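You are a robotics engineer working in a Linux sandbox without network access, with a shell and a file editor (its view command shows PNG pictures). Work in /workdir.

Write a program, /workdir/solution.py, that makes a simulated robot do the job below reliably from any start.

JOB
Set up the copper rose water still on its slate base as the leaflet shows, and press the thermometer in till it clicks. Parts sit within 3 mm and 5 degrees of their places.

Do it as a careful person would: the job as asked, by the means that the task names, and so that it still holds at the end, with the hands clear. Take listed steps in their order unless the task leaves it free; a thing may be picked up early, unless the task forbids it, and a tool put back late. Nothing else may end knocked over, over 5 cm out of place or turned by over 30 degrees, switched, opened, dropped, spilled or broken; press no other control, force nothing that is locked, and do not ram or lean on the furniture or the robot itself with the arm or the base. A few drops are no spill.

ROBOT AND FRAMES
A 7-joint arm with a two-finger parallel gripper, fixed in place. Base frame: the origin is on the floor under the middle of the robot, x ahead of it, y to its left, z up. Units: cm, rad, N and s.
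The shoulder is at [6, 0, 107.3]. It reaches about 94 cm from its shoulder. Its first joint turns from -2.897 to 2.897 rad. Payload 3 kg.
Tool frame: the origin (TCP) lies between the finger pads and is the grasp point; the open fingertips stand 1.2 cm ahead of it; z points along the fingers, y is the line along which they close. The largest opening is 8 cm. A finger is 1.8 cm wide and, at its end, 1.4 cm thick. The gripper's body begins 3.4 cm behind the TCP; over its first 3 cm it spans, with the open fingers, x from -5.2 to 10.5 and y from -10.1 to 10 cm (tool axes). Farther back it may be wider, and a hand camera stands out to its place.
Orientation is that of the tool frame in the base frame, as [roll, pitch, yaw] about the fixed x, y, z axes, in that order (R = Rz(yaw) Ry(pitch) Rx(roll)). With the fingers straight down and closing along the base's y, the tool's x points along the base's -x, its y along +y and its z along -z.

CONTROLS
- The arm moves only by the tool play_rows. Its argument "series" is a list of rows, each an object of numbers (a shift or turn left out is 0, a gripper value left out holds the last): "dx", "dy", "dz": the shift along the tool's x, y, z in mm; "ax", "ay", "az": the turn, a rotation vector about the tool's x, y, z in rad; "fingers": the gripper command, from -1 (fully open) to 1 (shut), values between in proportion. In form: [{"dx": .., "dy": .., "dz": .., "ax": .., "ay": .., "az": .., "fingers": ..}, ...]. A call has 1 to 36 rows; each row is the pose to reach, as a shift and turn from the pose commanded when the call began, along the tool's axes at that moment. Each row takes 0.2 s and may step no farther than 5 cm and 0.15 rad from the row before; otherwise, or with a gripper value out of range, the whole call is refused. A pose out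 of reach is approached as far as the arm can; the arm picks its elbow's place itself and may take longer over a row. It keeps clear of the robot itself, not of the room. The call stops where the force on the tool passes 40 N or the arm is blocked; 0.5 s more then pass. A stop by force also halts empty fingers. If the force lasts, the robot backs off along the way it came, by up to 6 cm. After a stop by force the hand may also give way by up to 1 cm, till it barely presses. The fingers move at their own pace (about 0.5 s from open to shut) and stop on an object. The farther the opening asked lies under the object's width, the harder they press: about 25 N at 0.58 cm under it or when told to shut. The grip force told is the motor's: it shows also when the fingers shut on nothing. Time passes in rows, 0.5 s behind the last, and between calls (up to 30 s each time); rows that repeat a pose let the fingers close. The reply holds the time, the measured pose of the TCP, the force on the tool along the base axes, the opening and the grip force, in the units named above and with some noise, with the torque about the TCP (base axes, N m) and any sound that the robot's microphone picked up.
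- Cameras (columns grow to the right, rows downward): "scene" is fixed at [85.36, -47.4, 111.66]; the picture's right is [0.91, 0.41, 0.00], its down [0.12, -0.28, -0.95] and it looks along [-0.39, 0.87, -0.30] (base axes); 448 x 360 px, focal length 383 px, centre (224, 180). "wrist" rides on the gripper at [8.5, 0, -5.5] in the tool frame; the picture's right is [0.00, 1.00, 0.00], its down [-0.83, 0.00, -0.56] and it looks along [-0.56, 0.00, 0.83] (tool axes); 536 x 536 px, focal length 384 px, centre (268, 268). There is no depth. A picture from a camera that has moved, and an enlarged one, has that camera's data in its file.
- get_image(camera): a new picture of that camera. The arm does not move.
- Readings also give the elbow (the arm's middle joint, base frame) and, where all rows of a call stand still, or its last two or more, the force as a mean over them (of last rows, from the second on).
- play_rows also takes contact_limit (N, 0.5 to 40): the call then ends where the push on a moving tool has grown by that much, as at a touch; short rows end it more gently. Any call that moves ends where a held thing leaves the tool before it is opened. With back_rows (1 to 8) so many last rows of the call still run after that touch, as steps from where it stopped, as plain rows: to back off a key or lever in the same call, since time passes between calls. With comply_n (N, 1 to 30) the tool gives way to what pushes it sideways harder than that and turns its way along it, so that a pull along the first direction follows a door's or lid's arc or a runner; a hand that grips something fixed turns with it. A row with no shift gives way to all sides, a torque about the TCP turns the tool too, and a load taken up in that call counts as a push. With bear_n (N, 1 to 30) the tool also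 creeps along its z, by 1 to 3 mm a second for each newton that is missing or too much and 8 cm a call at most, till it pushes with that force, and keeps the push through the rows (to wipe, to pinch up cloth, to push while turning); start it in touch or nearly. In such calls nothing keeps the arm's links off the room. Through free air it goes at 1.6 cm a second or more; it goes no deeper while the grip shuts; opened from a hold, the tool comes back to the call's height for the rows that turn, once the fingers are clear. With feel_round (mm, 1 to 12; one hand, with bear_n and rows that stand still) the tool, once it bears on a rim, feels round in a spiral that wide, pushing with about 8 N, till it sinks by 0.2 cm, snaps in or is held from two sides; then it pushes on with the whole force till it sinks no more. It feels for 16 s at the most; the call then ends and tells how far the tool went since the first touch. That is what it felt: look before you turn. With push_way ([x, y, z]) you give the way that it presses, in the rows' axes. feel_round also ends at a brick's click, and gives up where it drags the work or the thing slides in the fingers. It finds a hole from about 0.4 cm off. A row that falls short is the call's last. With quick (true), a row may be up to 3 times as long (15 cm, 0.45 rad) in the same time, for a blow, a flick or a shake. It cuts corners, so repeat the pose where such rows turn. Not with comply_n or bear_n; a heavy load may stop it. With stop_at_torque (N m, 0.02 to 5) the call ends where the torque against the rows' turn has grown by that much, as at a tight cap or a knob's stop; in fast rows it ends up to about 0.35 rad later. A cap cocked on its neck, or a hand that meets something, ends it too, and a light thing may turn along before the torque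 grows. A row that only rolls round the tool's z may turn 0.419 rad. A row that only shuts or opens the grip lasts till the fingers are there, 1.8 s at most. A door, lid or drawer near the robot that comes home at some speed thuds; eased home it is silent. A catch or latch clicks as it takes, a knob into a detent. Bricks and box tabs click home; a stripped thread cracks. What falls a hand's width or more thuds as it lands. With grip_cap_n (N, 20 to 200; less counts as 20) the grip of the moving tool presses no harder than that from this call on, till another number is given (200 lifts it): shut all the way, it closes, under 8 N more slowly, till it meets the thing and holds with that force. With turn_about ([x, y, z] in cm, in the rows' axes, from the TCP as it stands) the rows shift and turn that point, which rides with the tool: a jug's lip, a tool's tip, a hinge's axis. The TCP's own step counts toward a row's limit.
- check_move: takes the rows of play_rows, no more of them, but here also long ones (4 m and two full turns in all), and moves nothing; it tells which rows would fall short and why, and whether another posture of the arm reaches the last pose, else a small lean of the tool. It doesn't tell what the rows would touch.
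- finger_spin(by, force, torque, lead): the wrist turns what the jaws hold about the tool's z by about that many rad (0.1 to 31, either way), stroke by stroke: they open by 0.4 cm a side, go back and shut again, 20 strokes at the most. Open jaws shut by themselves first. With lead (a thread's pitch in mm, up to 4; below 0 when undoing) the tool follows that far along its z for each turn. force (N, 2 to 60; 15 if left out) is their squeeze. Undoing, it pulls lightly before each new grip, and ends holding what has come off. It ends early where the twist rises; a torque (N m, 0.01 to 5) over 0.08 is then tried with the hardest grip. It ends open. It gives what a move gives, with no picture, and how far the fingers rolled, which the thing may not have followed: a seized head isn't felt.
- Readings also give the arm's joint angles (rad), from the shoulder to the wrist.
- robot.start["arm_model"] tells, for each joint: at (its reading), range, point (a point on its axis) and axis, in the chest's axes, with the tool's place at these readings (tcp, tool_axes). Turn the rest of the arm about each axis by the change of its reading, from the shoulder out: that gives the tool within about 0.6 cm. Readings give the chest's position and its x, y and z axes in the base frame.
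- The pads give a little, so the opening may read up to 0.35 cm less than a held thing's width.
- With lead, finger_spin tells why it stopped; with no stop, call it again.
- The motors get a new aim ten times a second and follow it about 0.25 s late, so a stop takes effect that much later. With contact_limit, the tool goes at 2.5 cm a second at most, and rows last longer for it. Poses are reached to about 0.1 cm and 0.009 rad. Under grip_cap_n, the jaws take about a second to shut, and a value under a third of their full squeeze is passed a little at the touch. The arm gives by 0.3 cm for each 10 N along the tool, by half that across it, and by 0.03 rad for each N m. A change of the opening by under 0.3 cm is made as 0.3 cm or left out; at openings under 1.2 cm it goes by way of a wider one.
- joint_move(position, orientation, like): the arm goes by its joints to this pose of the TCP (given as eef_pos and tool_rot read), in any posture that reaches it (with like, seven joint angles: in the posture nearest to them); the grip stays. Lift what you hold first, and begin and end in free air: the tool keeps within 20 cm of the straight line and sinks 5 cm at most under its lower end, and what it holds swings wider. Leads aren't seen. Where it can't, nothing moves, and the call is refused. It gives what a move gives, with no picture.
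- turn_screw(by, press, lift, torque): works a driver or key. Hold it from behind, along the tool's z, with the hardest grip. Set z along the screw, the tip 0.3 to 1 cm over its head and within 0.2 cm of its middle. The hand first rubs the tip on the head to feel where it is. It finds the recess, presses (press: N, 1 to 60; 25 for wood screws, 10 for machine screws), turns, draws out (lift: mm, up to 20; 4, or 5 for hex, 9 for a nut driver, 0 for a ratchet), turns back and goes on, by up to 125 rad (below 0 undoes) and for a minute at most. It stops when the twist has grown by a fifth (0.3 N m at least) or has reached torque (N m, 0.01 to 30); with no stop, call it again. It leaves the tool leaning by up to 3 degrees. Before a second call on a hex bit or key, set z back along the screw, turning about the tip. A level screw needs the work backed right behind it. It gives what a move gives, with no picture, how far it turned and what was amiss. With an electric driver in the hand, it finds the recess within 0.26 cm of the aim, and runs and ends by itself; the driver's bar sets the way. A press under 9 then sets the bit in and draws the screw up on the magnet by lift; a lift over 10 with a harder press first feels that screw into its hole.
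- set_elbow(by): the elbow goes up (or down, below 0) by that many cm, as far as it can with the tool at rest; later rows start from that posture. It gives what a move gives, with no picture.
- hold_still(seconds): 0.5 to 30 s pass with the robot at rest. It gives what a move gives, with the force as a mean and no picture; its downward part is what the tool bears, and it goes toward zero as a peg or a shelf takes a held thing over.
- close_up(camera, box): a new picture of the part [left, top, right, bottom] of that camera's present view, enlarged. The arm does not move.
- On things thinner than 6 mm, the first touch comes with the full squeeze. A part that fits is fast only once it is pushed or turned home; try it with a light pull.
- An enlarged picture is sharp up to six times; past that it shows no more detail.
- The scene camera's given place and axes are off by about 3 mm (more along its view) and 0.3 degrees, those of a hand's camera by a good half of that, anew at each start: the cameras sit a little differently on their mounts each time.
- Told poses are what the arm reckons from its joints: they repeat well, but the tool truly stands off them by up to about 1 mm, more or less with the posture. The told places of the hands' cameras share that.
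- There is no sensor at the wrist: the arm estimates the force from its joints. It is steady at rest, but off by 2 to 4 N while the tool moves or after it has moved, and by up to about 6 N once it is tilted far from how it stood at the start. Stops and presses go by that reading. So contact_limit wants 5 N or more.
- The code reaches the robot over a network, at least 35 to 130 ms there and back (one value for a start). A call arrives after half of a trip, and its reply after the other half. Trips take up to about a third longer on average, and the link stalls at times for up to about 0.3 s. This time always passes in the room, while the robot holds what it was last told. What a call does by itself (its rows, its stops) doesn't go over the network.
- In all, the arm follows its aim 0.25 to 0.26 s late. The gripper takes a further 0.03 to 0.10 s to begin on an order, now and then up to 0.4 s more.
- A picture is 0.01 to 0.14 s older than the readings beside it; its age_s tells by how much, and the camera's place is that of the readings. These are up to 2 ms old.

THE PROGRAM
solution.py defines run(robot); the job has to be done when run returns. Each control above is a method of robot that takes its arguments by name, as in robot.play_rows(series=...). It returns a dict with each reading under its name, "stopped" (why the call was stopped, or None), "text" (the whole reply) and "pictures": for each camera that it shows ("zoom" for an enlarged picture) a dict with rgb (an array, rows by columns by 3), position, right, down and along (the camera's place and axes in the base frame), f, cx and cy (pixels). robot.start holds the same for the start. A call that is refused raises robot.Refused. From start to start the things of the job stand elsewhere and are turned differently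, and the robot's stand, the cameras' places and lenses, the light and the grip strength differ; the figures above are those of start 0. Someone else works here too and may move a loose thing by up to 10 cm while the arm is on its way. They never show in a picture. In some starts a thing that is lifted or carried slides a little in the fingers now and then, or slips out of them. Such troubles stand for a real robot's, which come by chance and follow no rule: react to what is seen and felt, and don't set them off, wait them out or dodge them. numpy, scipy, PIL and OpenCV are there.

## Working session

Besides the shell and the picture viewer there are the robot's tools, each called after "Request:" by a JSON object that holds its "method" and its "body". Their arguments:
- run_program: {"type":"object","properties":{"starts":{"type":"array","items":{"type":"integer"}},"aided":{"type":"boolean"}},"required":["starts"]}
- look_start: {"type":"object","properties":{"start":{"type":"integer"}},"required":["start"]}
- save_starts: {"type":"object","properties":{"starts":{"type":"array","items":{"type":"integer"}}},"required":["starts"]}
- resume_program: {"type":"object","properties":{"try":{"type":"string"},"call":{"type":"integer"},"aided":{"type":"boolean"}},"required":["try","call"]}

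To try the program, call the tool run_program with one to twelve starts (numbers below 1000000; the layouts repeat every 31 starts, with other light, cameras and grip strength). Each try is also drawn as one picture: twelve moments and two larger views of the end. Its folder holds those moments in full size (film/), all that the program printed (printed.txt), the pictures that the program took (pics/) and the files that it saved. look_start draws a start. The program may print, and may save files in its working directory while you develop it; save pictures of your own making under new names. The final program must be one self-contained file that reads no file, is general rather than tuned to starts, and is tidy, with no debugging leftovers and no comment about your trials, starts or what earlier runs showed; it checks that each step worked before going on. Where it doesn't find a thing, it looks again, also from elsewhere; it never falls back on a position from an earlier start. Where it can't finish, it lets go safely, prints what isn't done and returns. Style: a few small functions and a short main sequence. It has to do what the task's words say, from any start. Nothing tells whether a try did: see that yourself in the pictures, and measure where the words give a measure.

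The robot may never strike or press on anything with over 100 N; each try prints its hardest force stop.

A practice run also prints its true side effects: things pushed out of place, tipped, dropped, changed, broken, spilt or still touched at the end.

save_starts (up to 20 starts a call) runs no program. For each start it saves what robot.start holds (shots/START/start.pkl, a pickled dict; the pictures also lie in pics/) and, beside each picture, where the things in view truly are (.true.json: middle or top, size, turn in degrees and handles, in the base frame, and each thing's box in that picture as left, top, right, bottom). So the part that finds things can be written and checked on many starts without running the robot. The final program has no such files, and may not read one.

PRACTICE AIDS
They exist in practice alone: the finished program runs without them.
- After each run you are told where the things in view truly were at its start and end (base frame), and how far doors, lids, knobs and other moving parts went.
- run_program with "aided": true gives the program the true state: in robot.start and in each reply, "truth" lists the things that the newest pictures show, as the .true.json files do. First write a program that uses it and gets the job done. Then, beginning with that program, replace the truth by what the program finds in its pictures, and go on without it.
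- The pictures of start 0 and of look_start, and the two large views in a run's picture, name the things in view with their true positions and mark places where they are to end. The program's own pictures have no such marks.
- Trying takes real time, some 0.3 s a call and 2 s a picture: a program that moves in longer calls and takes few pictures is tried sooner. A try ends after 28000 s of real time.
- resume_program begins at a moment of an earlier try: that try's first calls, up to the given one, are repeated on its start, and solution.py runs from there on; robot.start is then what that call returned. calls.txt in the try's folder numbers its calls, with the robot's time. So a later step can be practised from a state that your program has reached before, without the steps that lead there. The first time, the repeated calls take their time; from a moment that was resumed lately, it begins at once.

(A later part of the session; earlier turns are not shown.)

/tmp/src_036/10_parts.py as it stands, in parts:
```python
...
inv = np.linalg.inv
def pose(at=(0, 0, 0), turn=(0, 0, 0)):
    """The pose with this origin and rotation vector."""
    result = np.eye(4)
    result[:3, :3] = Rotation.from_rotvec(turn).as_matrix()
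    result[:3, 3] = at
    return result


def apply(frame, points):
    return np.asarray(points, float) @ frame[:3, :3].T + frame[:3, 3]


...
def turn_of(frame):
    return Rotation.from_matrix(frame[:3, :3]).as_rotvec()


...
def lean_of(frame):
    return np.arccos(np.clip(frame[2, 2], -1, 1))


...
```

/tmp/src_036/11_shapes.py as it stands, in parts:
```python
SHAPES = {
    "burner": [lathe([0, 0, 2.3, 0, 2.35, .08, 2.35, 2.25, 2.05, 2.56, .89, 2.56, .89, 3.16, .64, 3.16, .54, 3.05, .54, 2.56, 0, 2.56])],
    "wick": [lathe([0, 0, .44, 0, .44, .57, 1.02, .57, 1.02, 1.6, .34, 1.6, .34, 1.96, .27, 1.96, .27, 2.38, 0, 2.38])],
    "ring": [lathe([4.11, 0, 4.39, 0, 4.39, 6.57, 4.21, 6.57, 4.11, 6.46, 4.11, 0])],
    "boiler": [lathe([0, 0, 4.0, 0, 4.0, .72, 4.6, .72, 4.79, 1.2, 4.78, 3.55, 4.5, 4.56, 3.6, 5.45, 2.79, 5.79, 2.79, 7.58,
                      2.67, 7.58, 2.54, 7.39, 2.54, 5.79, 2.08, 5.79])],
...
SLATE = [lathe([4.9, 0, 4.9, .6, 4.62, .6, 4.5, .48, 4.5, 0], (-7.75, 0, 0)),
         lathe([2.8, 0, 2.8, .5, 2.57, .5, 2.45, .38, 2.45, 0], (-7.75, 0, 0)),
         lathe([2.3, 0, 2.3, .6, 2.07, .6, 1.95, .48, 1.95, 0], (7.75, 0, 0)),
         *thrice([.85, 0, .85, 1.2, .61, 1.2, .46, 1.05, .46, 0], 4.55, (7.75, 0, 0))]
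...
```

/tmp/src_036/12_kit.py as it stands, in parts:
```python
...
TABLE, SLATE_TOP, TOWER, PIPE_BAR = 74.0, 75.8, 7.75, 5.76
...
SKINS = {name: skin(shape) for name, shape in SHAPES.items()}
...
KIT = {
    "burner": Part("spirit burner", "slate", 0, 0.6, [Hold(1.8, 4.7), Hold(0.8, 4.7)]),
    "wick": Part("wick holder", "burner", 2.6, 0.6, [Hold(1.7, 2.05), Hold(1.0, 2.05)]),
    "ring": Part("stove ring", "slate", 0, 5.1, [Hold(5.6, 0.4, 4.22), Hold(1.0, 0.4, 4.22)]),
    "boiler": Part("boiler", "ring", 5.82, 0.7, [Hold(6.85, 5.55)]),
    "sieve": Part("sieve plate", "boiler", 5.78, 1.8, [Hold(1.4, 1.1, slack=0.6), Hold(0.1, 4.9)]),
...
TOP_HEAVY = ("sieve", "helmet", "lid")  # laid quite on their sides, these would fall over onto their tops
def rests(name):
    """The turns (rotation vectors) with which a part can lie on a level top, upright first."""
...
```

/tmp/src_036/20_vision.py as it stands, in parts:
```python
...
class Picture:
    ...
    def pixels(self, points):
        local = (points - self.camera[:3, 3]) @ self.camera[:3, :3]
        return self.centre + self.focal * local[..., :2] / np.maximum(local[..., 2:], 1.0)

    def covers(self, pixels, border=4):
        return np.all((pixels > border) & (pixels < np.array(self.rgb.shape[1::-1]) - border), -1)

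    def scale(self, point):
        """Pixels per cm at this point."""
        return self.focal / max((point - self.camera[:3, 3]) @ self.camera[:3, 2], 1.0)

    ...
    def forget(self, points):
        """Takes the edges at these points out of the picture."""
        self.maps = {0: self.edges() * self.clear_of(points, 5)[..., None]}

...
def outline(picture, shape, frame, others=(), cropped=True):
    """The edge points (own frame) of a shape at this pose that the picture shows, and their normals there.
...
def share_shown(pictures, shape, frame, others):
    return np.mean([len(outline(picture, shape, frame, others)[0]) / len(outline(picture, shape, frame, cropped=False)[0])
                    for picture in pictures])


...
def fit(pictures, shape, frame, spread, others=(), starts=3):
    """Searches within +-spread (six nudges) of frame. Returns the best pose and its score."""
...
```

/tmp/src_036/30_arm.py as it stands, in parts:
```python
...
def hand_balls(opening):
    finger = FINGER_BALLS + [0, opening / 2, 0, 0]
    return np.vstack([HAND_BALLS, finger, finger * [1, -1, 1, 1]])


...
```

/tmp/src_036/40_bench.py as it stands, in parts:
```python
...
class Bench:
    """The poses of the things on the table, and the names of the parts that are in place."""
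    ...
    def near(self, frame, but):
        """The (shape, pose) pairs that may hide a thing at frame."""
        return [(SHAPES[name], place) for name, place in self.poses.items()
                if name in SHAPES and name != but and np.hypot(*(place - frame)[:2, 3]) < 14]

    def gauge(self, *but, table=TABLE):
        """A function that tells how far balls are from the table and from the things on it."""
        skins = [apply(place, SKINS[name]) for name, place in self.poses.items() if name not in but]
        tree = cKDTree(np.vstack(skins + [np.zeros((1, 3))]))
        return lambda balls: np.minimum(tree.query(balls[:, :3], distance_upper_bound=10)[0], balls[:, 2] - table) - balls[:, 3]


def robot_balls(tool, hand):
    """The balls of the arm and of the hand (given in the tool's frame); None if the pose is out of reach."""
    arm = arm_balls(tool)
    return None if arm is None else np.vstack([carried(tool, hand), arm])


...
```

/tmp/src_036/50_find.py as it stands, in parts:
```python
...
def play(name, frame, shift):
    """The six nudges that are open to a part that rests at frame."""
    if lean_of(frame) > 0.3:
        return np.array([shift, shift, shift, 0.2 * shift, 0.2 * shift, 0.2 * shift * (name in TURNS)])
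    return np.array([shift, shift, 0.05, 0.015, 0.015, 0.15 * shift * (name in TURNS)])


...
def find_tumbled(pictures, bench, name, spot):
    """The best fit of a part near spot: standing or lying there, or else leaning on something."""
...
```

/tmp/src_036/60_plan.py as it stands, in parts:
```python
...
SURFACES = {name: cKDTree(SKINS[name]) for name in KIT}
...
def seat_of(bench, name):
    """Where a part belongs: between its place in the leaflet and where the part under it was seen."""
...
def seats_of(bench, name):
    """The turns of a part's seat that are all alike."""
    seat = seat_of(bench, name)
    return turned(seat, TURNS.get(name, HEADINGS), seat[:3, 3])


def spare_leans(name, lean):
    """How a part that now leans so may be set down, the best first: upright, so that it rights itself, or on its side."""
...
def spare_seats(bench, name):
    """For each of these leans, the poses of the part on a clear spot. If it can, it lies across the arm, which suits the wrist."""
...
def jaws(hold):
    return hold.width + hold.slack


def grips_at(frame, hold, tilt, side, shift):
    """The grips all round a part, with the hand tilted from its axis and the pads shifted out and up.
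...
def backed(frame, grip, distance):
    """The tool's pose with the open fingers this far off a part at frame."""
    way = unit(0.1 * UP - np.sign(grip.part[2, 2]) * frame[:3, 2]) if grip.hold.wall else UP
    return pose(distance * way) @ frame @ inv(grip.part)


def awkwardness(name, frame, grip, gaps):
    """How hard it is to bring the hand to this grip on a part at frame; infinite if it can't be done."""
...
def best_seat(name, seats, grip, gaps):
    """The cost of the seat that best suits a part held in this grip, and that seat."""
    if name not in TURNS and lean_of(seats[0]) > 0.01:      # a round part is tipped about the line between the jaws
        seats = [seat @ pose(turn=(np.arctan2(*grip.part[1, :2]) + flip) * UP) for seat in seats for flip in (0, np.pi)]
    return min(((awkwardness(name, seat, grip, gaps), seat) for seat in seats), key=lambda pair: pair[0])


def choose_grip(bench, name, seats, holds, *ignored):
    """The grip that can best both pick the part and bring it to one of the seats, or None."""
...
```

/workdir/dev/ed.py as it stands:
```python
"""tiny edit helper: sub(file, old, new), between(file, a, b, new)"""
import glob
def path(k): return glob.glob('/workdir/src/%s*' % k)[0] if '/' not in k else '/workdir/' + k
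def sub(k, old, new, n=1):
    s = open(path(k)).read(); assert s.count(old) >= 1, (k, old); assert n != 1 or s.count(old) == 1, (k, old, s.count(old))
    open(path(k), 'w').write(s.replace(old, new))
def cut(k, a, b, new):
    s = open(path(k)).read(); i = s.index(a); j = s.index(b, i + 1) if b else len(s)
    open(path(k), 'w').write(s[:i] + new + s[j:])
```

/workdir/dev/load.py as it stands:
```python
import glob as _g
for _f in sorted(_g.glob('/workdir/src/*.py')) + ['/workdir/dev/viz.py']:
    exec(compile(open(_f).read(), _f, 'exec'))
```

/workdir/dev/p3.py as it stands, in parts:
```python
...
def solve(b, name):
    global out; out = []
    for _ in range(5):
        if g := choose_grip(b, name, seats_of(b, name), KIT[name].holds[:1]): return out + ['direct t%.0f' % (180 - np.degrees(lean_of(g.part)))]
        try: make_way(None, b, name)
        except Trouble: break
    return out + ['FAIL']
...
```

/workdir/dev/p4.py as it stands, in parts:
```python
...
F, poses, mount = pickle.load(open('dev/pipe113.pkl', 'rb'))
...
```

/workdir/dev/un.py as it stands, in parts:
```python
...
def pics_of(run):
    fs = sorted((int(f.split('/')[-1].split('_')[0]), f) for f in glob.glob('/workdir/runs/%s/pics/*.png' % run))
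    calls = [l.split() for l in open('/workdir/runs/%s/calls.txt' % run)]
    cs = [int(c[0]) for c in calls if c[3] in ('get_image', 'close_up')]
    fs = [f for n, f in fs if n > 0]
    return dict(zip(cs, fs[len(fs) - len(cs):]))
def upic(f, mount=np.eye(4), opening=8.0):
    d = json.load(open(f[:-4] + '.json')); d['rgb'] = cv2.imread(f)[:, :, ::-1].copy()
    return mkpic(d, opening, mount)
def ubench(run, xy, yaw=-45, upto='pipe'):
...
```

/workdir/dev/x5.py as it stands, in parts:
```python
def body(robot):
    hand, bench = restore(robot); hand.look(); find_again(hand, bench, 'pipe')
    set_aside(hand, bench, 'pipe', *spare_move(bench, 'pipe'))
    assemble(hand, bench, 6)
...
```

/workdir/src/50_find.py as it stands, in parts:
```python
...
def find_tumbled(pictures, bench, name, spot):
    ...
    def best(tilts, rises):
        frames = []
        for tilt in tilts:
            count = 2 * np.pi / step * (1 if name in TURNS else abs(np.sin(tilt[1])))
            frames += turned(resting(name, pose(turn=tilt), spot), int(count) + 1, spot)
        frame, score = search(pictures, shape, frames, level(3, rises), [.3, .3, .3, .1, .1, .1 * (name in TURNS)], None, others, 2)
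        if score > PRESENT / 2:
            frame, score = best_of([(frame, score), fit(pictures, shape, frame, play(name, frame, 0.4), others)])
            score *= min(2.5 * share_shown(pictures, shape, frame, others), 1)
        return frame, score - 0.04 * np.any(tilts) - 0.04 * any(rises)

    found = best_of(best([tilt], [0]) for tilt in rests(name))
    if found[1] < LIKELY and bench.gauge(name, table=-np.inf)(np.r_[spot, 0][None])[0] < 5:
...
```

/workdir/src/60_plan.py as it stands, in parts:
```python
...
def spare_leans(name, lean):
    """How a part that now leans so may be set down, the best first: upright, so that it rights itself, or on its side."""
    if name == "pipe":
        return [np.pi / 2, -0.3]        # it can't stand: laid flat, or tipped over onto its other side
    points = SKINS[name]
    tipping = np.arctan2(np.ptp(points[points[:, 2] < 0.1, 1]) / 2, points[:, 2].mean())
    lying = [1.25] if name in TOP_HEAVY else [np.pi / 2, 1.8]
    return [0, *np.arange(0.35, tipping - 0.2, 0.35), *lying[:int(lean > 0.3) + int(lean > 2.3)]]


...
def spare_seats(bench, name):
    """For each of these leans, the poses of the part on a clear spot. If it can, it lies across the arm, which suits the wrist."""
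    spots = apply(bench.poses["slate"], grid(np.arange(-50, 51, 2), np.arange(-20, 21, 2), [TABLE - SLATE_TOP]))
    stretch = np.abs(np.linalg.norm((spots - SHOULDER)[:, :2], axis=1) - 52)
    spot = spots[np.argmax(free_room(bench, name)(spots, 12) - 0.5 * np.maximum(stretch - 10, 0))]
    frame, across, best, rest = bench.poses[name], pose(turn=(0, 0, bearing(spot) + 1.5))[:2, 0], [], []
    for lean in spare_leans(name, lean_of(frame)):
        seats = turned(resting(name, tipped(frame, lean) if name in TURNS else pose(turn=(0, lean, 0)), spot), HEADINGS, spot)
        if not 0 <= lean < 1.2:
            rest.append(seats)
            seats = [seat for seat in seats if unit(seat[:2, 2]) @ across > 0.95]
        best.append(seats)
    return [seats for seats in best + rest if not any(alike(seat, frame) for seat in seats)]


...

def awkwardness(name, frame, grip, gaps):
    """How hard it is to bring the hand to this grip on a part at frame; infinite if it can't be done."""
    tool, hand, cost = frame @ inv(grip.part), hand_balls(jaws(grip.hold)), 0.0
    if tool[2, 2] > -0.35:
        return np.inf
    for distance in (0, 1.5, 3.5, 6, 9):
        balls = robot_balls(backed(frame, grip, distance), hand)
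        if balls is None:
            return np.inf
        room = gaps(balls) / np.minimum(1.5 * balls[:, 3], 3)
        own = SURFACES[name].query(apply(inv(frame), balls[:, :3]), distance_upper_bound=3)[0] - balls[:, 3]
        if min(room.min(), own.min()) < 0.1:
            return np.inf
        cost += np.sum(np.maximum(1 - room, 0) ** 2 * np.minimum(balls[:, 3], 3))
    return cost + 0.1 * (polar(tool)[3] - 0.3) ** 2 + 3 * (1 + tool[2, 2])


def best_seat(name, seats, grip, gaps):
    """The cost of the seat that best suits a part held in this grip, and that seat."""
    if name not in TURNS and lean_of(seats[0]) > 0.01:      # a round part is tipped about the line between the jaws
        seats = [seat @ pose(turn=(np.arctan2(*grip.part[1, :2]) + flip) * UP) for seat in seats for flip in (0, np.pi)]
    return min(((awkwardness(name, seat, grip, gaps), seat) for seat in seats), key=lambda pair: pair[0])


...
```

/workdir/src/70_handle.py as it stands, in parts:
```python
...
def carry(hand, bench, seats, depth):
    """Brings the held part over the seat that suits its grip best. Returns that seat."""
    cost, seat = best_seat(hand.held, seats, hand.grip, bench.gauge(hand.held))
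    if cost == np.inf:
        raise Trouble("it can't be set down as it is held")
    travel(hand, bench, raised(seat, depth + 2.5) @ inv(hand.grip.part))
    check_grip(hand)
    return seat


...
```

View /workdir/runs/036_start200/film.png

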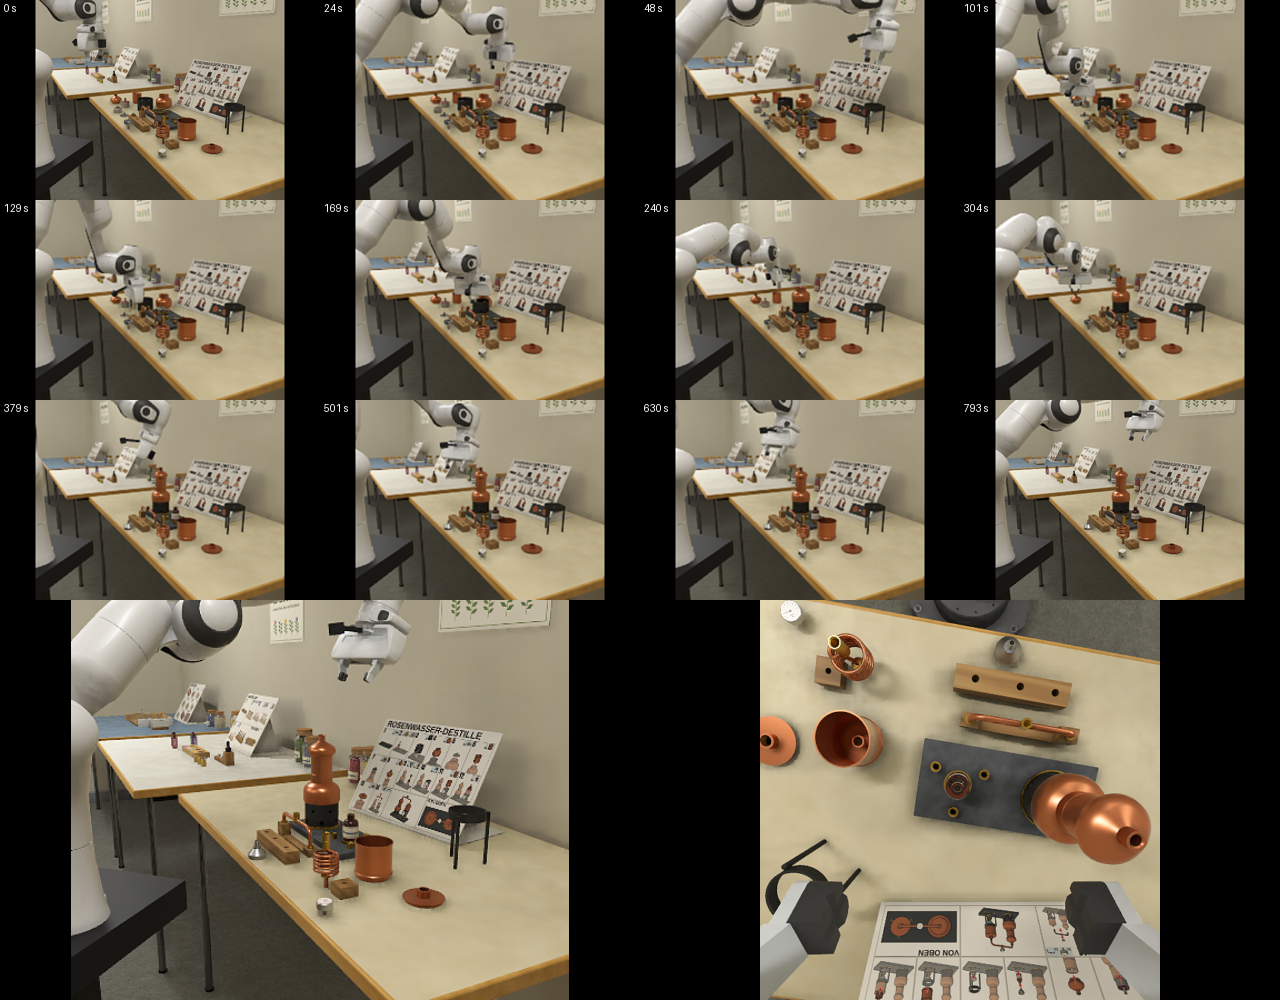

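View /workdir/runs/036_start202/film.png

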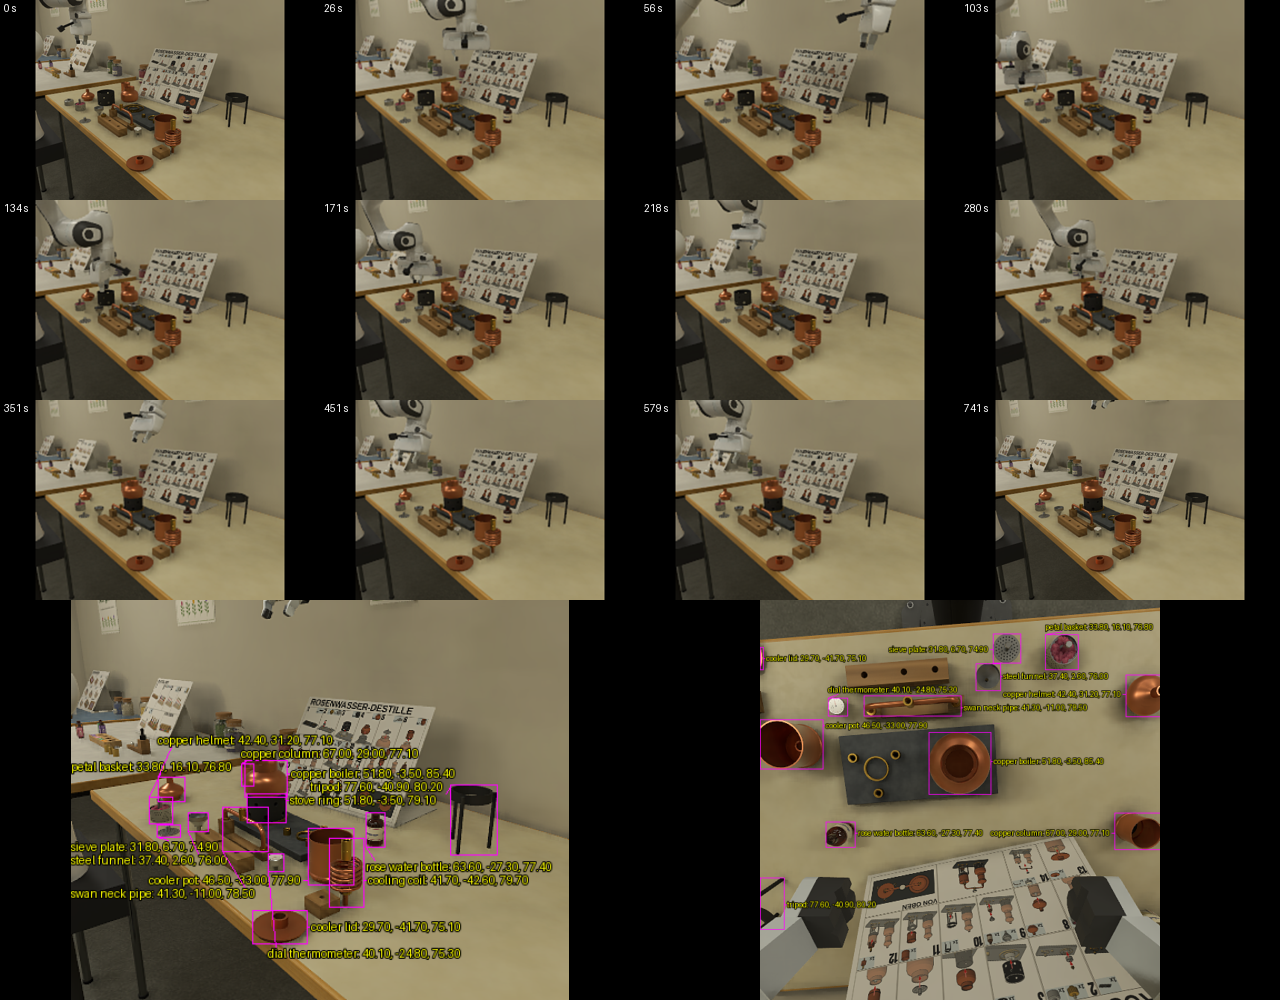

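```bash
cd /workdir && cat dev/un.py dev/mont.py
```

```text
"""offline helpers for unaided runs (pictures + json only)"""
exec(open('/workdir/dev/load.py').read())
def pics_of(run):
    fs = sorted((int(f.split('/')[-1].split('_')[0]), f) for f in glob.glob('/workdir/runs/%s/pics/*.png' % run))
    calls = [l.split() for l in open('/workdir/runs/%s/calls.txt' % run)]
    cs = [int(c[0]) for c in calls if c[3] in ('get_image', 'close_up')]
    fs = [f for n, f in fs if n > 0]
    return dict(zip(cs, fs[len(fs) - len(cs):]))
def upic(f, mount=np.eye(4), opening=8.0):
    d = json.load(open(f[:-4] + '.json')); d['rgb'] = cv2.imread(f)[:, :, ::-1].copy()
    return mkpic(d, opening, mount)
def ubench(run, xy, yaw=-45, upto='pipe'):
    P = pics_of(run); cs = sorted(P)
    guess = pose((*xy, SLATE_TOP), (0, 0, np.radians(yaw))) @ pose((0.25, 0, 0))
    b = Bench(); b.poses['slate'], mount = calibrate([upic(P[c]) for c in cs[2:6]], SLATE, guess)
    b.poses['leaflet'] = b.poses['slate'] @ pose((0, 24, -1.8))
    find_leaflet([upic(P[c], mount) for c in cs[6:14]], b, b.poses['leaflet'])
    for n in KIT:
        if n == upto: break
        b.poses[n] = seat_of(b, n); b.done.append(n)
    return P, b, mount
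"""mont.py run a b [ncols] [size]: montage of the program's pictures number a..b"""
import sys, glob, cv2, numpy as np
d = 'runs/' + sys.argv[1]; a, b = int(sys.argv[2]), int(sys.argv[3]); nc = int(sys.argv[4]) if len(sys.argv) > 4 else 5; s = int(sys.argv[5]) if len(sys.argv) > 5 else 260
fs = sorted((int(f.split('/')[-1].split('_')[0]), f) for f in glob.glob(d + '/pics/*.png'))
ims = []
for n, f in fs:
    if a <= n <= b:
        im = cv2.resize(cv2.imread(f), (s, s), interpolation=cv2.INTER_AREA); cv2.putText(im, str(n), (3, 16), 0, .55, (0, 255, 255), 2); ims.append(im)
ims += [0 * ims[0]] * (-len(ims) % nc)
cv2.imwrite('pics/m.png', np.vstack([np.hstack(ims[i:i + nc]) for i in range(0, len(ims), nc)])); print(len(ims))
```

```bash
cd /workdir && cat > dev/tb.py <<'P'
"""benches from the truth text of run replies"""
exec(open('/workdir/dev/p4.py').read().split("F, poses, mount")[0])
import json
TITLES = dict(zip(['spirit burner', 'wick holder', 'stove ring', 'copper boiler', 'sieve plate', 'copper column', 'petal basket', 'copper helmet', 'rose water bottle', 'steel funnel', 'tripod', 'cooler pot', 'cooling coil', 'cooler lid', 'swan neck pipe', 'dial thermometer'], KIT))
def layout(s):
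    T = {t['name']: t for f in sorted(glob.glob('/workdir/shots/%d/pics/*.true.json' % (s % 31))) for t in json.load(open(f))['things']}
    t = T['swan neck pipe']; S = pose((*t['centre'][:2], SLATE_TOP), (0, 0, np.radians(t['yaw']))) @ pose((0.27, 10.47, 0))
    b = Bench(); b.poses = dict(slate=S, leaflet=S @ pose((0, 21, -1.8)))
    for k, t in T.items():
        if k in TITLES: b.poses[TITLES[k]] = pose((*t['centre'][:2], t['foot_top_z'][0]), (0, 0, np.radians(t['yaw'])))
    return b
def upto(b, name):
    for n in KIT:
        if n == name: break
        b.poses[n] = seat_of(b, n); b.done.append(n)
    return b
def why(name, frame, grip, gaps):
    tool, hand = frame @ inv(grip.part), hand_balls(jaws(grip.hold))
    if tool[2, 2] > -0.35: return 'flat'
    for d in (0, 1.5, 3.5, 6, 9):
        balls = robot_balls(backed(frame, grip, d), hand)
        if balls is None: return 'reach%g' % d
        room = gaps(balls) / np.minimum(1.5 * balls[:, 3], 3)
        own = SURFACES[name].query(apply(inv(frame), balls[:, :3]), distance_upper_bound=3)[0] - balls[:, 3]
        if room.min() < 0.1: k = room.argmin(); return 'room%.2f%s' % (room.min(), apply(inv(tool), balls[k, :3]).round(1).tolist())
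        if own.min() < 0.1: k = own.argmin(); return 'own%.2f%s' % (own.min(), apply(inv(tool), balls[k, :3]).round(1).tolist())
    return 'ok'
P
cat > /tmp/t.py <<'P'
exec(open('/workdir/dev/tb.py').read())
b = upto(layout(202), 'sieve'); print(solve(b, 'sieve'))
b = upto(layout(202), 'sieve'); b.poses['sieve'] = pose((31.8, 6.7, 74)); print(solve(b, 'sieve'))
exec(open('/workdir/dev/un.py').read().split("\n", 2)[2])
P, bb, mount = ubench('036_start202', (51.8, -11.0), -90, 'sieve')
cs = sorted(P); print([(c, P[c].split('/')[-1]) for c in cs[-40:]])
P
python3 /tmp/t.py
```

```text
['direct t20']
['direct t20']
[(202, '235_wrist.png'), (206, '240_wrist.png'), (208, '242_wrist.png'), (210, '244_wrist.png'), (212, '246_wrist.png'), (214, '248_wrist.png'), (216, '250_wrist.png'), (218, '253_wrist.png'), (220, '255_wrist.png'), (224, '260_wrist.png'), (226, '262_wrist.png'), (228, '264_wrist.png'), (230, '266_wrist.png'), (232, '268_wrist.png'), (234, '270_wrist.png'), (237, '274_wrist.png'), (239, '276_wrist.png'), (243, '281_wrist.png'), (245, '283_wrist.png'), (247, '285_wrist.png'), (249, '287_wrist.png'), (251, '289_wrist.png'), (253, '291_wrist.png'), (256, '294_wrist.png'), (258, '297_wrist.png'), (262, '302_wrist.png'), (264, '304_wrist.png'), (266, '306_wrist.png'), (268, '308_wrist.png'), (270, '310_wrist.png'), (272, '312_wrist.png'), (275, '315_wrist.png'), (277, '317_wrist.png'), (281, '322_wrist.png'), (283, '324_wrist.png'), (285, '326_wrist.png'), (287, '328_wrist.png'), (289, '330_wrist.png'), (291, '332_wrist.png'), (294, '335_wrist.png')]
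```

```bash
cd /workdir && python3 dev/mont.py 036_start202 300 336 5 256; cat > /tmp/t.py <<'P'
exec(open('/workdir/dev/tb.py').read())
exec(open('/workdir/dev/un.py').read().split("\n", 2)[2])
P, bb, mount = ubench('036_start202', (51.8, -11.0), -90, 'sieve')
b = upto(layout(202), 'sieve'); b.poses.update(bb.poses); b.poses.pop('sieve')
spot = np.array([31.8, 6.7, 74])
pics = [upic(P[c], mount) for c in (285, 287, 289, 291)]
for picture in pics:
    for shape, frame in b.near(pose(spot), None) + [(SLATE, b.poses["slate"])]:
        picture.forget(apply(frame, outline(picture, shape, frame, b.near(frame, None))[0]))
f, s = find_tumbled(pics, b, 'sieve', spot); print(f.round(2), s)
print(fit(pics, SHAPES['sieve'], pose(spot), play('sieve', pose(spot), .5)))
print(rests('sieve'))
P
python3 /tmp/t.py
```

```text
15
[[-1.    0.    0.01 31.83]
 [ 0.    1.   -0.01  6.75]
 [-0.01 -0.01 -1.   74.26]
 [ 0.    0.    0.    1.  ]] 0.7518089032173156
(array([[ 1.   , -0.   ,  0.001, 31.837],
       [ 0.   ,  1.   ,  0.008,  6.76 ],
       [-0.001, -0.008,  1.   , 73.997],
       [ 0.   ,  0.   ,  0.   ,  1.   ]]), np.float32(0.5633071))
[(0, np.float64(0.0), 0), (0, np.float64(2.47), 0), (0, np.float64(3.14), 0)]
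```

View /workdir/pics/m.png

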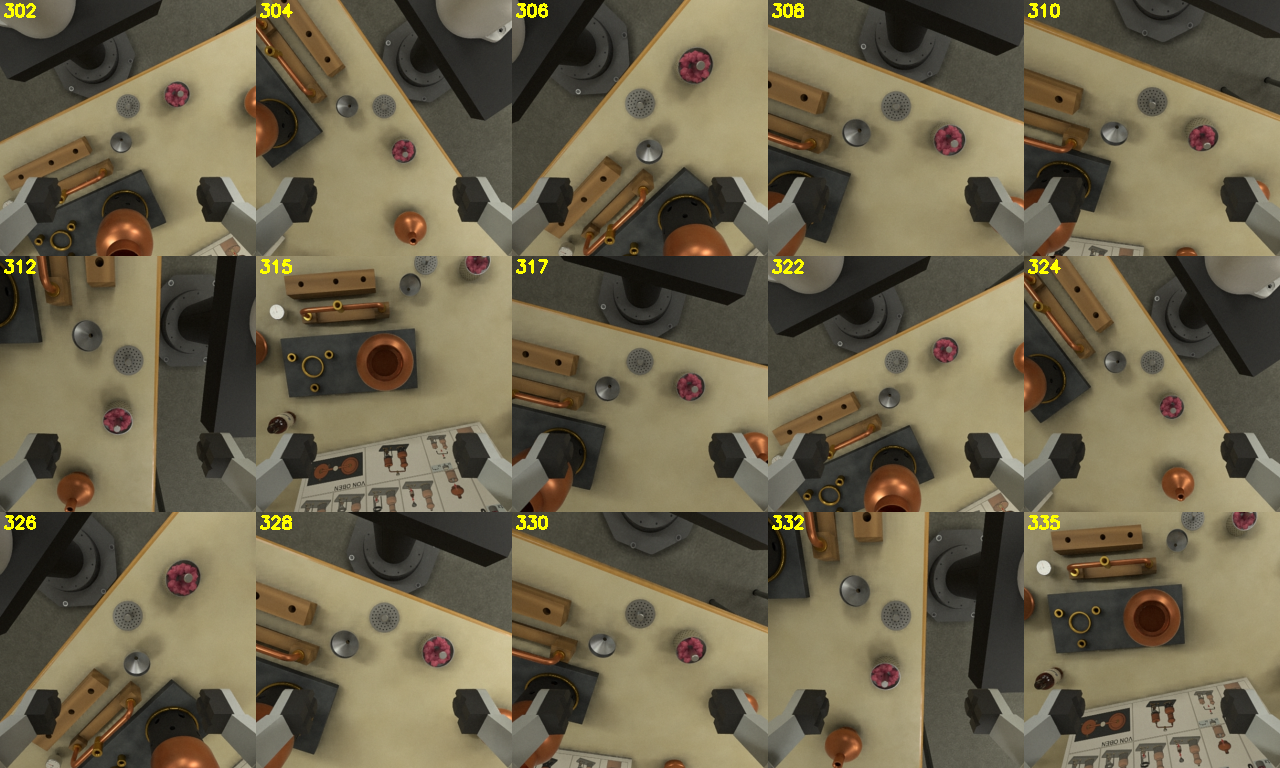

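```bash
cd /workdir && cat > /tmp/t.py <<'P'
exec(open('/workdir/dev/tb.py').read())
exec(open('/workdir/dev/un.py').read().split("\n", 2)[2])
P, bb, mount = ubench('036_start200', (37.3, 57.1), -45, 'funnel')
b = upto(layout(200), 'funnel'); b.poses.update(bb.poses); b.poses.pop('funnel')
cs = sorted(P); print(cs[-12:])
spot = apply(b.poses['slate'], (0, -22.5, -1.8))
pics = [upic(P[c], mount) for c in cs[-7:-3]]
f, s = find_tumbled(pics, b, 'funnel', spot); print(f.round(2), s, apply(inv(b.poses['slate']), f[:3, 3]))
b.poses['funnel'] = f; pickle.dump((b.poses, b.done), open('dev/f200.pkl', 'wb'))
name = 'funnel'; gaps = b.gauge(name)
from collections import Counter
for tilt in range(-170, 171, 10):
    G = [g for sh in ((0, 0), (0, .35), (.45, .35), (.8, .35)) for g in grips_at(f, KIT[name].holds[1], np.radians(tilt), 0, sh)]
    W = [why(name, f, g, gaps) for g in G]
    if set(W) != {'flat'}: print(tilt, Counter(w[:5] for w in W), [[best_seat(name, S, g, gaps)[0] < np.inf for S in spare_seats(b, name)] for g, w in zip(G, W) if w == 'ok'][:1])
print(spare_leans(name, np.pi))
print(solve(b, name))
P
python3 /tmp/t.py
```

```text
[312, 314, 316, 318, 322, 324, 326, 328, 330, 332, 334, 336]
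[[-1.   -0.    0.01 24.34]
 [-0.    1.   -0.   38.95]
 [-0.01 -0.   -1.   77.99]
 [ 0.    0.    0.    1.  ]] 0.5579351997375488 [  3.342 -21.983   2.186]
-170 Counter({'room-': 53, 'reach': 30, 'ok': 13}) [[False, False, False, False, False]]
-160 Counter({'reach': 56, 'room-': 40}) []
-150 Counter({'reach': 56, 'room-': 40}) []
-140 Counter({'reach': 56, 'room-': 40}) []
-130 Counter({'reach': 54, 'room-': 42}) []
-120 Counter({'room-': 52, 'reach': 44}) []
120 Counter({'room-': 52, 'reach': 44}) []
130 Counter({'room-': 52, 'reach': 44}) []
140 Counter({'room-': 52, 'reach': 44}) []
150 Counter({'room-': 52, 'reach': 44}) []
160 Counter({'room-': 55, 'reach': 36, 'ok': 5}) [[False, False, False, False, False]]
170 Counter({'room-': 66, 'ok': 18, 'reach': 10, 'room0': 2}) [[False, False, False, False, False]]
[0, 1.5707963267948966, 1.8]
['FAIL']
```

View /workdir/runs/036_start204/film.png

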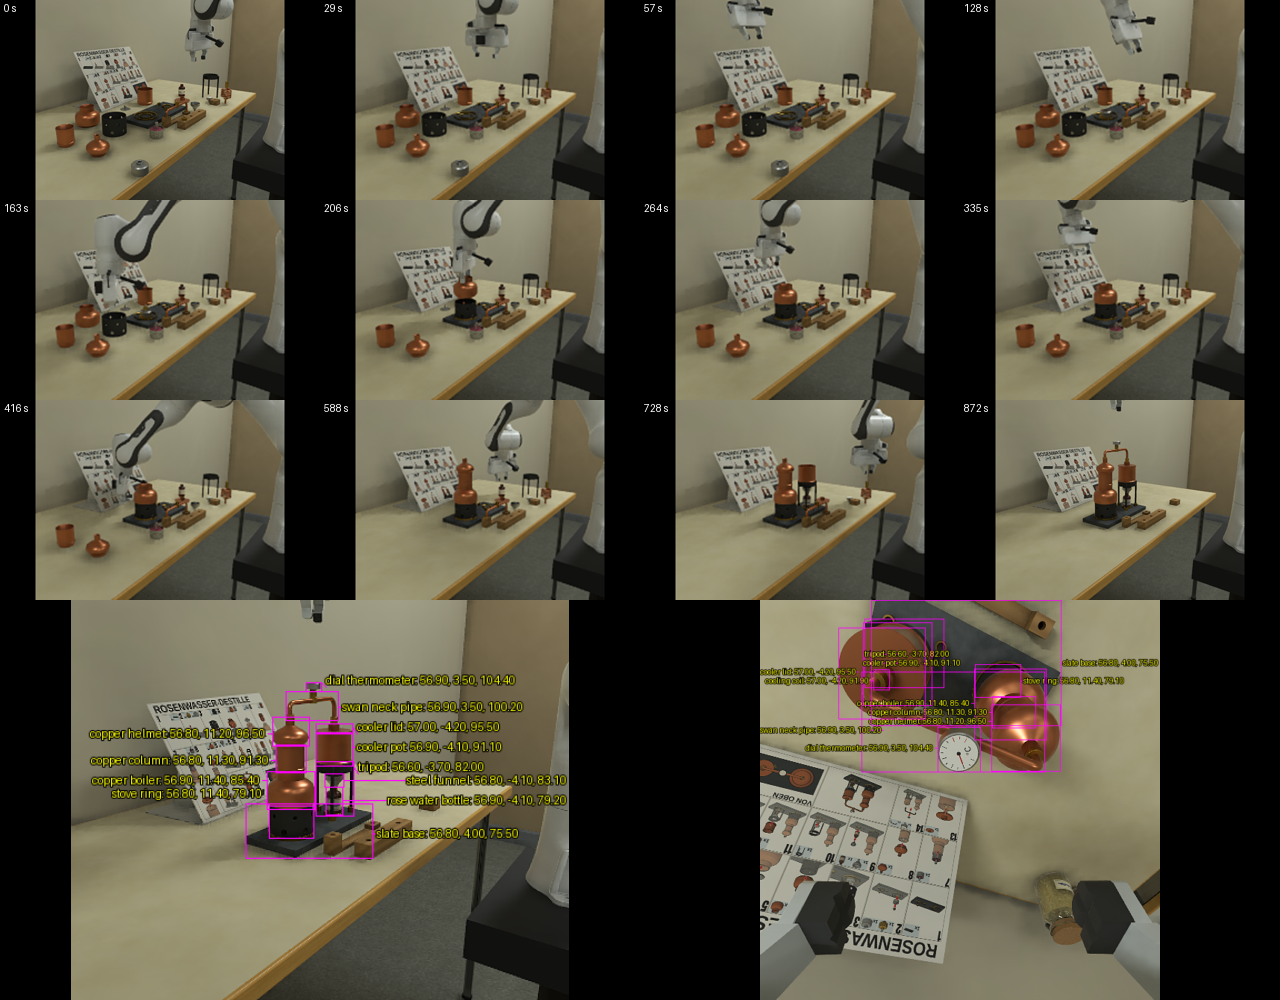

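```bash
cd /workdir && cat > /tmp/t.py <<'P'
exec(open('/workdir/dev/tb.py').read())
exec(open('/workdir/dev/un.py').read().split("\n", 2)[2])
P, bb, mount = ubench('036_start204', (56.8, 4.0), -90, 'sieve')
b = upto(layout(204), 'sieve'); b.poses.update(bb.poses); name = 'sieve'; gaps = b.gauge(name)
print(apply(inv(b.poses['leaflet']), b.poses[name][:3, 3]))
seats = seats_of(b, name); g = choose_grip(b, name, seats, KIT[name].holds[:1]); print(inv(g.part).round(2), 180 - np.degrees(lean_of(g.part)))
print(awkwardness(name, b.poses[name], g, gaps), best_seat(name, seats, g, gaps)[0])
for dz in (0, -0.05, -0.1, 0.05):
    gg = g._replace(part=g.part @ pose((0, 0, -dz)))
    print(dz, [why(name, s, gg, gaps) for s in seats[::3]])
P
python3 /tmp/t.py; sed -n '95,125p' runs/036_start204/calls.txt | tr '\n' ';'
```

```text
[-11.397  -5.677  -0.081]
[[-0.18  0.98  0.   -0.  ]
 [ 0.98  0.18 -0.    0.  ]
 [-0.    0.   -1.    1.7 ]
 [ 0.    0.    0.    1.  ]] 0.0
1.6245428850415675 3.026933063257021
0 ['ok', 'reach0', 'ok', 'ok', 'ok', 'ok', 'ok', 'ok']
-0.05 ['ok', 'reach0', 'ok', 'ok', 'ok', 'ok', 'ok', 'ok']
-0.1 ['ok', 'reach0', 'ok', 'ok', 'ok', 'ok', 'ok', 'ok']
0.05 ['ok', 'reach0', 'ok', 'ok', 'ok', 'ok', 'ok', 'ok']
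95 195.6 s play_rows;96 197.5 s play_rows;97 199.4 s play_rows;98 201.3 s play_rows;99 202.5 s play_rows;100 202.6 s close_up;101 205.8 s play_rows;102 205.9 s close_up;103 208.1 s play_rows;104 210.3 s play_rows;105 211.2 s play_rows;106 213.2 s play_rows;107 213.3 s close_up;108 215.8 s play_rows;109 215.9 s get_image;110 223.6 s play_rows;111 223.7 s close_up;112 225.1 s play_rows;113 227.1 s play_rows;114 228.5 s play_rows;115 230.5 s play_rows;116 231.8 s play_rows;117 231.9 s close_up;118 233.5 s play_rows;119 236.0 s play_rows;120 237.2 s play_rows;121 239.9 s play_rows;122 243.1 s play_rows;123 244.1 s play_rows;124 246.0 s play_rows;125 249.4 s play_rows;
```

```bash
cd /workdir && cat > /tmp/t.py <<'P'
exec(open('/workdir/dev/tb.py').read())
exec(open('/workdir/dev/un.py').read().split("\n", 2)[2])
P = pics_of('036_start204'); calls = {int(l.split()[0]): l.split()[3] for l in open('runs/036_start204/calls.txt')}
cs = [c for c in P if 108 < c < 250 and calls[c] == 'close_up']; print(cs)
ims = []
for c in cs:
    im = cv2.resize(cv2.imread(P[c]), (320, 320), interpolation=cv2.INTER_AREA); cv2.putText(im, str(c), (3, 16), 0, .55, (0, 255, 255), 2); ims.append(im)
ims = ims[:12]; cv2.imwrite('pics/m.png', np.vstack([np.hstack(ims[i:i + 4]) for i in range(0, 12, 4)]))
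P
python3 /tmp/t.py
```

```text
[111, 117, 142, 148, 173, 179, 204, 210, 235, 241, 243, 249]
```

View /workdir/pics/m.png

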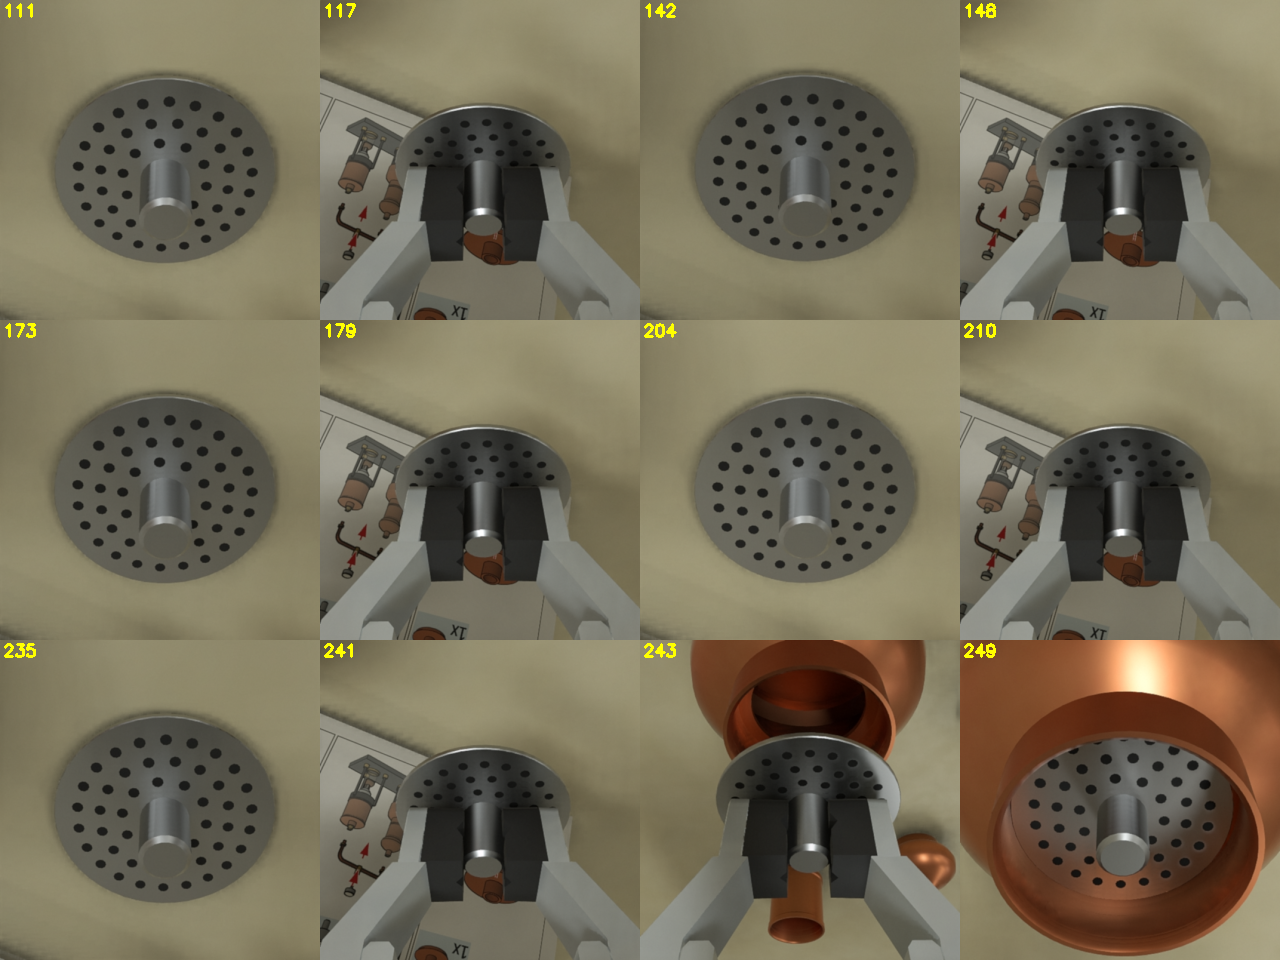

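```bash
cd /workdir && cat > /tmp/t.py <<'P'
exec(open('/workdir/dev/tb.py').read())
exec(open('/workdir/dev/un.py').read().split("\n", 2)[2])
P, bb, mount = ubench('036_start204', (56.8, 4.0), -90, 'sieve')
b = upto(layout(204), 'sieve'); b.poses.update(bb.poses); name = 'sieve'; gaps = b.gauge(name)
seats = seats_of(b, name); g = choose_grip(b, name, seats, KIT[name].holds[:1])
for c in (117, 148, 179, 210, 241, 243):
    p = upic(P[c], mount, 1.05)
    shape = [body._replace(frame=g.part @ body.frame) for body in SHAPES[name]]
    near = fit([p], shape, p.tool, [.06, .03, .04, .01, .02, .015]); far = fit([p], shape, p.tool, [.8, .1, 1.2, .03, .35, .03])
    f, s = far if far[1] > near[1] + 0.05 else near
    gg = g._replace(part=inv(p.tool) @ f @ g.part)
    print(c, '%.2f %.2f' % (near[1], far[1]), (gg.part - g.part)[:3, 3].round(2), turn_of(inv(p.tool) @ f).round(3), {why(name, s, gg, gaps) for s in seats[::3]})
P
python3 /tmp/t.py
```

```text
117 0.65 0.65 [ 0.03  0.05 -0.05] [-0.001 -0.004  0.005] {'reach0', 'ok'}
148 0.63 0.65 [ 0.07  0.06 -0.05] [-0.006 -0.004  0.01 ] {'reach0', 'ok'}
179 0.64 0.66 [ 0.02  0.06 -0.07] [-0.004  0.002 -0.005] {'reach0', 'ok'}
210 0.63 0.65 [ 0.01  0.06 -0.06] [-0.005 -0.011  0.007] {'reach0', 'ok'}
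241 0.61 0.63 [ 0.02  0.06 -0.07] [-0.006  0.     0.008] {'reach0', 'ok'}
243 0.67 0.69 [ 0.03  0.06 -0.07] [-0.004 -0.002 -0.013] {'reach0', 'ok'}
```

```bash
cd /workdir && python3 - <<'P'
import sys; sys.path.insert(0,'dev')
from ed import *
sub('60', 'def awkwardness(name, frame, grip, gaps):', 'def awkwardness(name, frame, grip, gaps, margin=0.1):')
sub('60', 'if min(room.min(), own.min()) < 0.1:', 'if min(room.min(), own.min()) < margin:')
sub('60', 'def best_seat(name, seats, grip, gaps):', 'def best_seat(name, seats, grip, gaps, margin=0.1):')
sub('60', 'awkwardness(name, seat, grip, gaps), seat)', 'awkwardness(name, seat, grip, gaps, margin), seat)')
sub('70', 'best_seat(hand.held, seats, hand.grip, bench.gauge(hand.held))', 'best_seat(hand.held, seats, hand.grip, bench.gauge(hand.held), margin=-0.15)')
sub('60', '''    lying = [1.25] if name in TOP_HEAVY else [np.pi / 2, 1.8]
    return [0, *np.arange(0.35, tipping - 0.2, 0.35), *lying[:int(lean > 0.3) + int(lean > 2.3)]]
''', '''    lying = [1.25, lean] if name in TOP_HEAVY else [np.pi / 2, 1.8, lean]
    return [0, *np.arange(0.35, tipping - 0.2, 0.35), *lying[:0 if lean < 0.3 else 1 if lean < 2.3 else None]]
''')
sub('60', 'the best first: upright, so that it rights itself, or on its side."""', 'the best first: upright, so that it rights itself, on its side, or as it is."""')
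sub('60', 'if not 0 <= lean < 1.2:', 'if lean < 0 or 1.2 < lean < 2:')
sub('50', '''            score *= min(2.5 * share_shown(pictures, shape, frame, others), 1)
''', '''            score *= min(2.5 * share_shown(pictures, shape, frame, others), 1)
        if score and apply(frame, SKINS[name])[:, 2].min() < TABLE - 0.45:
            score = 0
''')
P
cat > /tmp/t.py <<'P'
exec(open('/workdir/dev/tb.py').read())
b = Bench(); b.poses, b.done = pickle.load(open('dev/f200.pkl', 'rb')); t = time.time(); print(solve(b, 'funnel'), time.time() - t)
exec(open('/workdir/dev/un.py').read().split("\n", 2)[2])
P, bb, mount = ubench('036_start202', (51.8, -11.0), -90, 'sieve')
b = upto(layout(202), 'sieve'); b.poses.update(bb.poses); b.poses.pop('sieve')
spot = np.array([31.8, 6.7, 74])
pics = [upic(P[c], mount) for c in (285, 287, 289, 291)]
f, s = find_tumbled(pics, b, 'sieve', spot); print(f.round(2), s)
P
python3 /tmp/t.py
```

```text
['funnel->180(h3.0 t160 c8)', 'funnel->90(h3.0 t150 c7)', 'direct t10'] 20.234106063842773
[[ 1.   -0.    0.01 31.83]
 [ 0.    1.    0.03  6.75]
 [-0.01 -0.03  1.   73.99]
 [ 0.    0.    0.    1.  ]] 0.5673644542694092
```

```bash
cd /workdir && cat > /tmp/t.py <<'P'
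exec(open('/workdir/dev/un.py').read())
P = pics_of('036_start200'); ims = []
for c in sorted(P):
    if c > 215: break
    p = upic(P[c]); pt = np.array([24.7, 38.2, 76.])
    px = p.pixels(pt); s = p.scale(pt); r = int(7 * s)
    if not p.covers(px, 2): continue
    im = cv2.copyMakeBorder(cv2.imread(P[c]), r, r, r, r, 0)[int(px[1]):int(px[1]) + 2 * r, int(px[0]):int(px[0]) + 2 * r]
    im = cv2.resize(im, (200, 200)); cv2.putText(im, str(c), (3, 16), 0, .55, (0, 255, 255), 2); ims.append(im)
ims = ims[:3] + ims[-15:]; ims += [0 * ims[0]] * (-len(ims) % 6)
cv2.imwrite('pics/m.png', np.vstack([np.hstack(ims[i:i + 6]) for i in range(0, len(ims), 6)]))
P
python3 /tmp/t.py; sed -n '178,205p' runs/036_start200/calls.txt | tr '\n' ';'
```

```text
178 339.4 s play_rows;179 341.3 s play_rows;180 342.7 s play_rows;181 342.8 s close_up;182 348.1 s play_rows;183 348.2 s close_up;184 350.3 s play_rows;185 353.3 s play_rows;186 354.2 s play_rows;187 355.6 s play_rows;188 357.6 s play_rows;189 359.6 s play_rows;190 361.0 s play_rows;191 361.9 s play_rows;192 363.9 s play_rows;193 364.0 s close_up;194 367.0 s play_rows;195 367.1 s get_image;196 372.5 s play_rows;197 372.6 s close_up;198 373.7 s play_rows;199 375.9 s play_rows;200 378.9 s play_rows;201 379.0 s get_image;202 382.6 s play_rows;203 382.7 s get_image;204 387.6 s play_rows;205 387.7 s get_image;
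```

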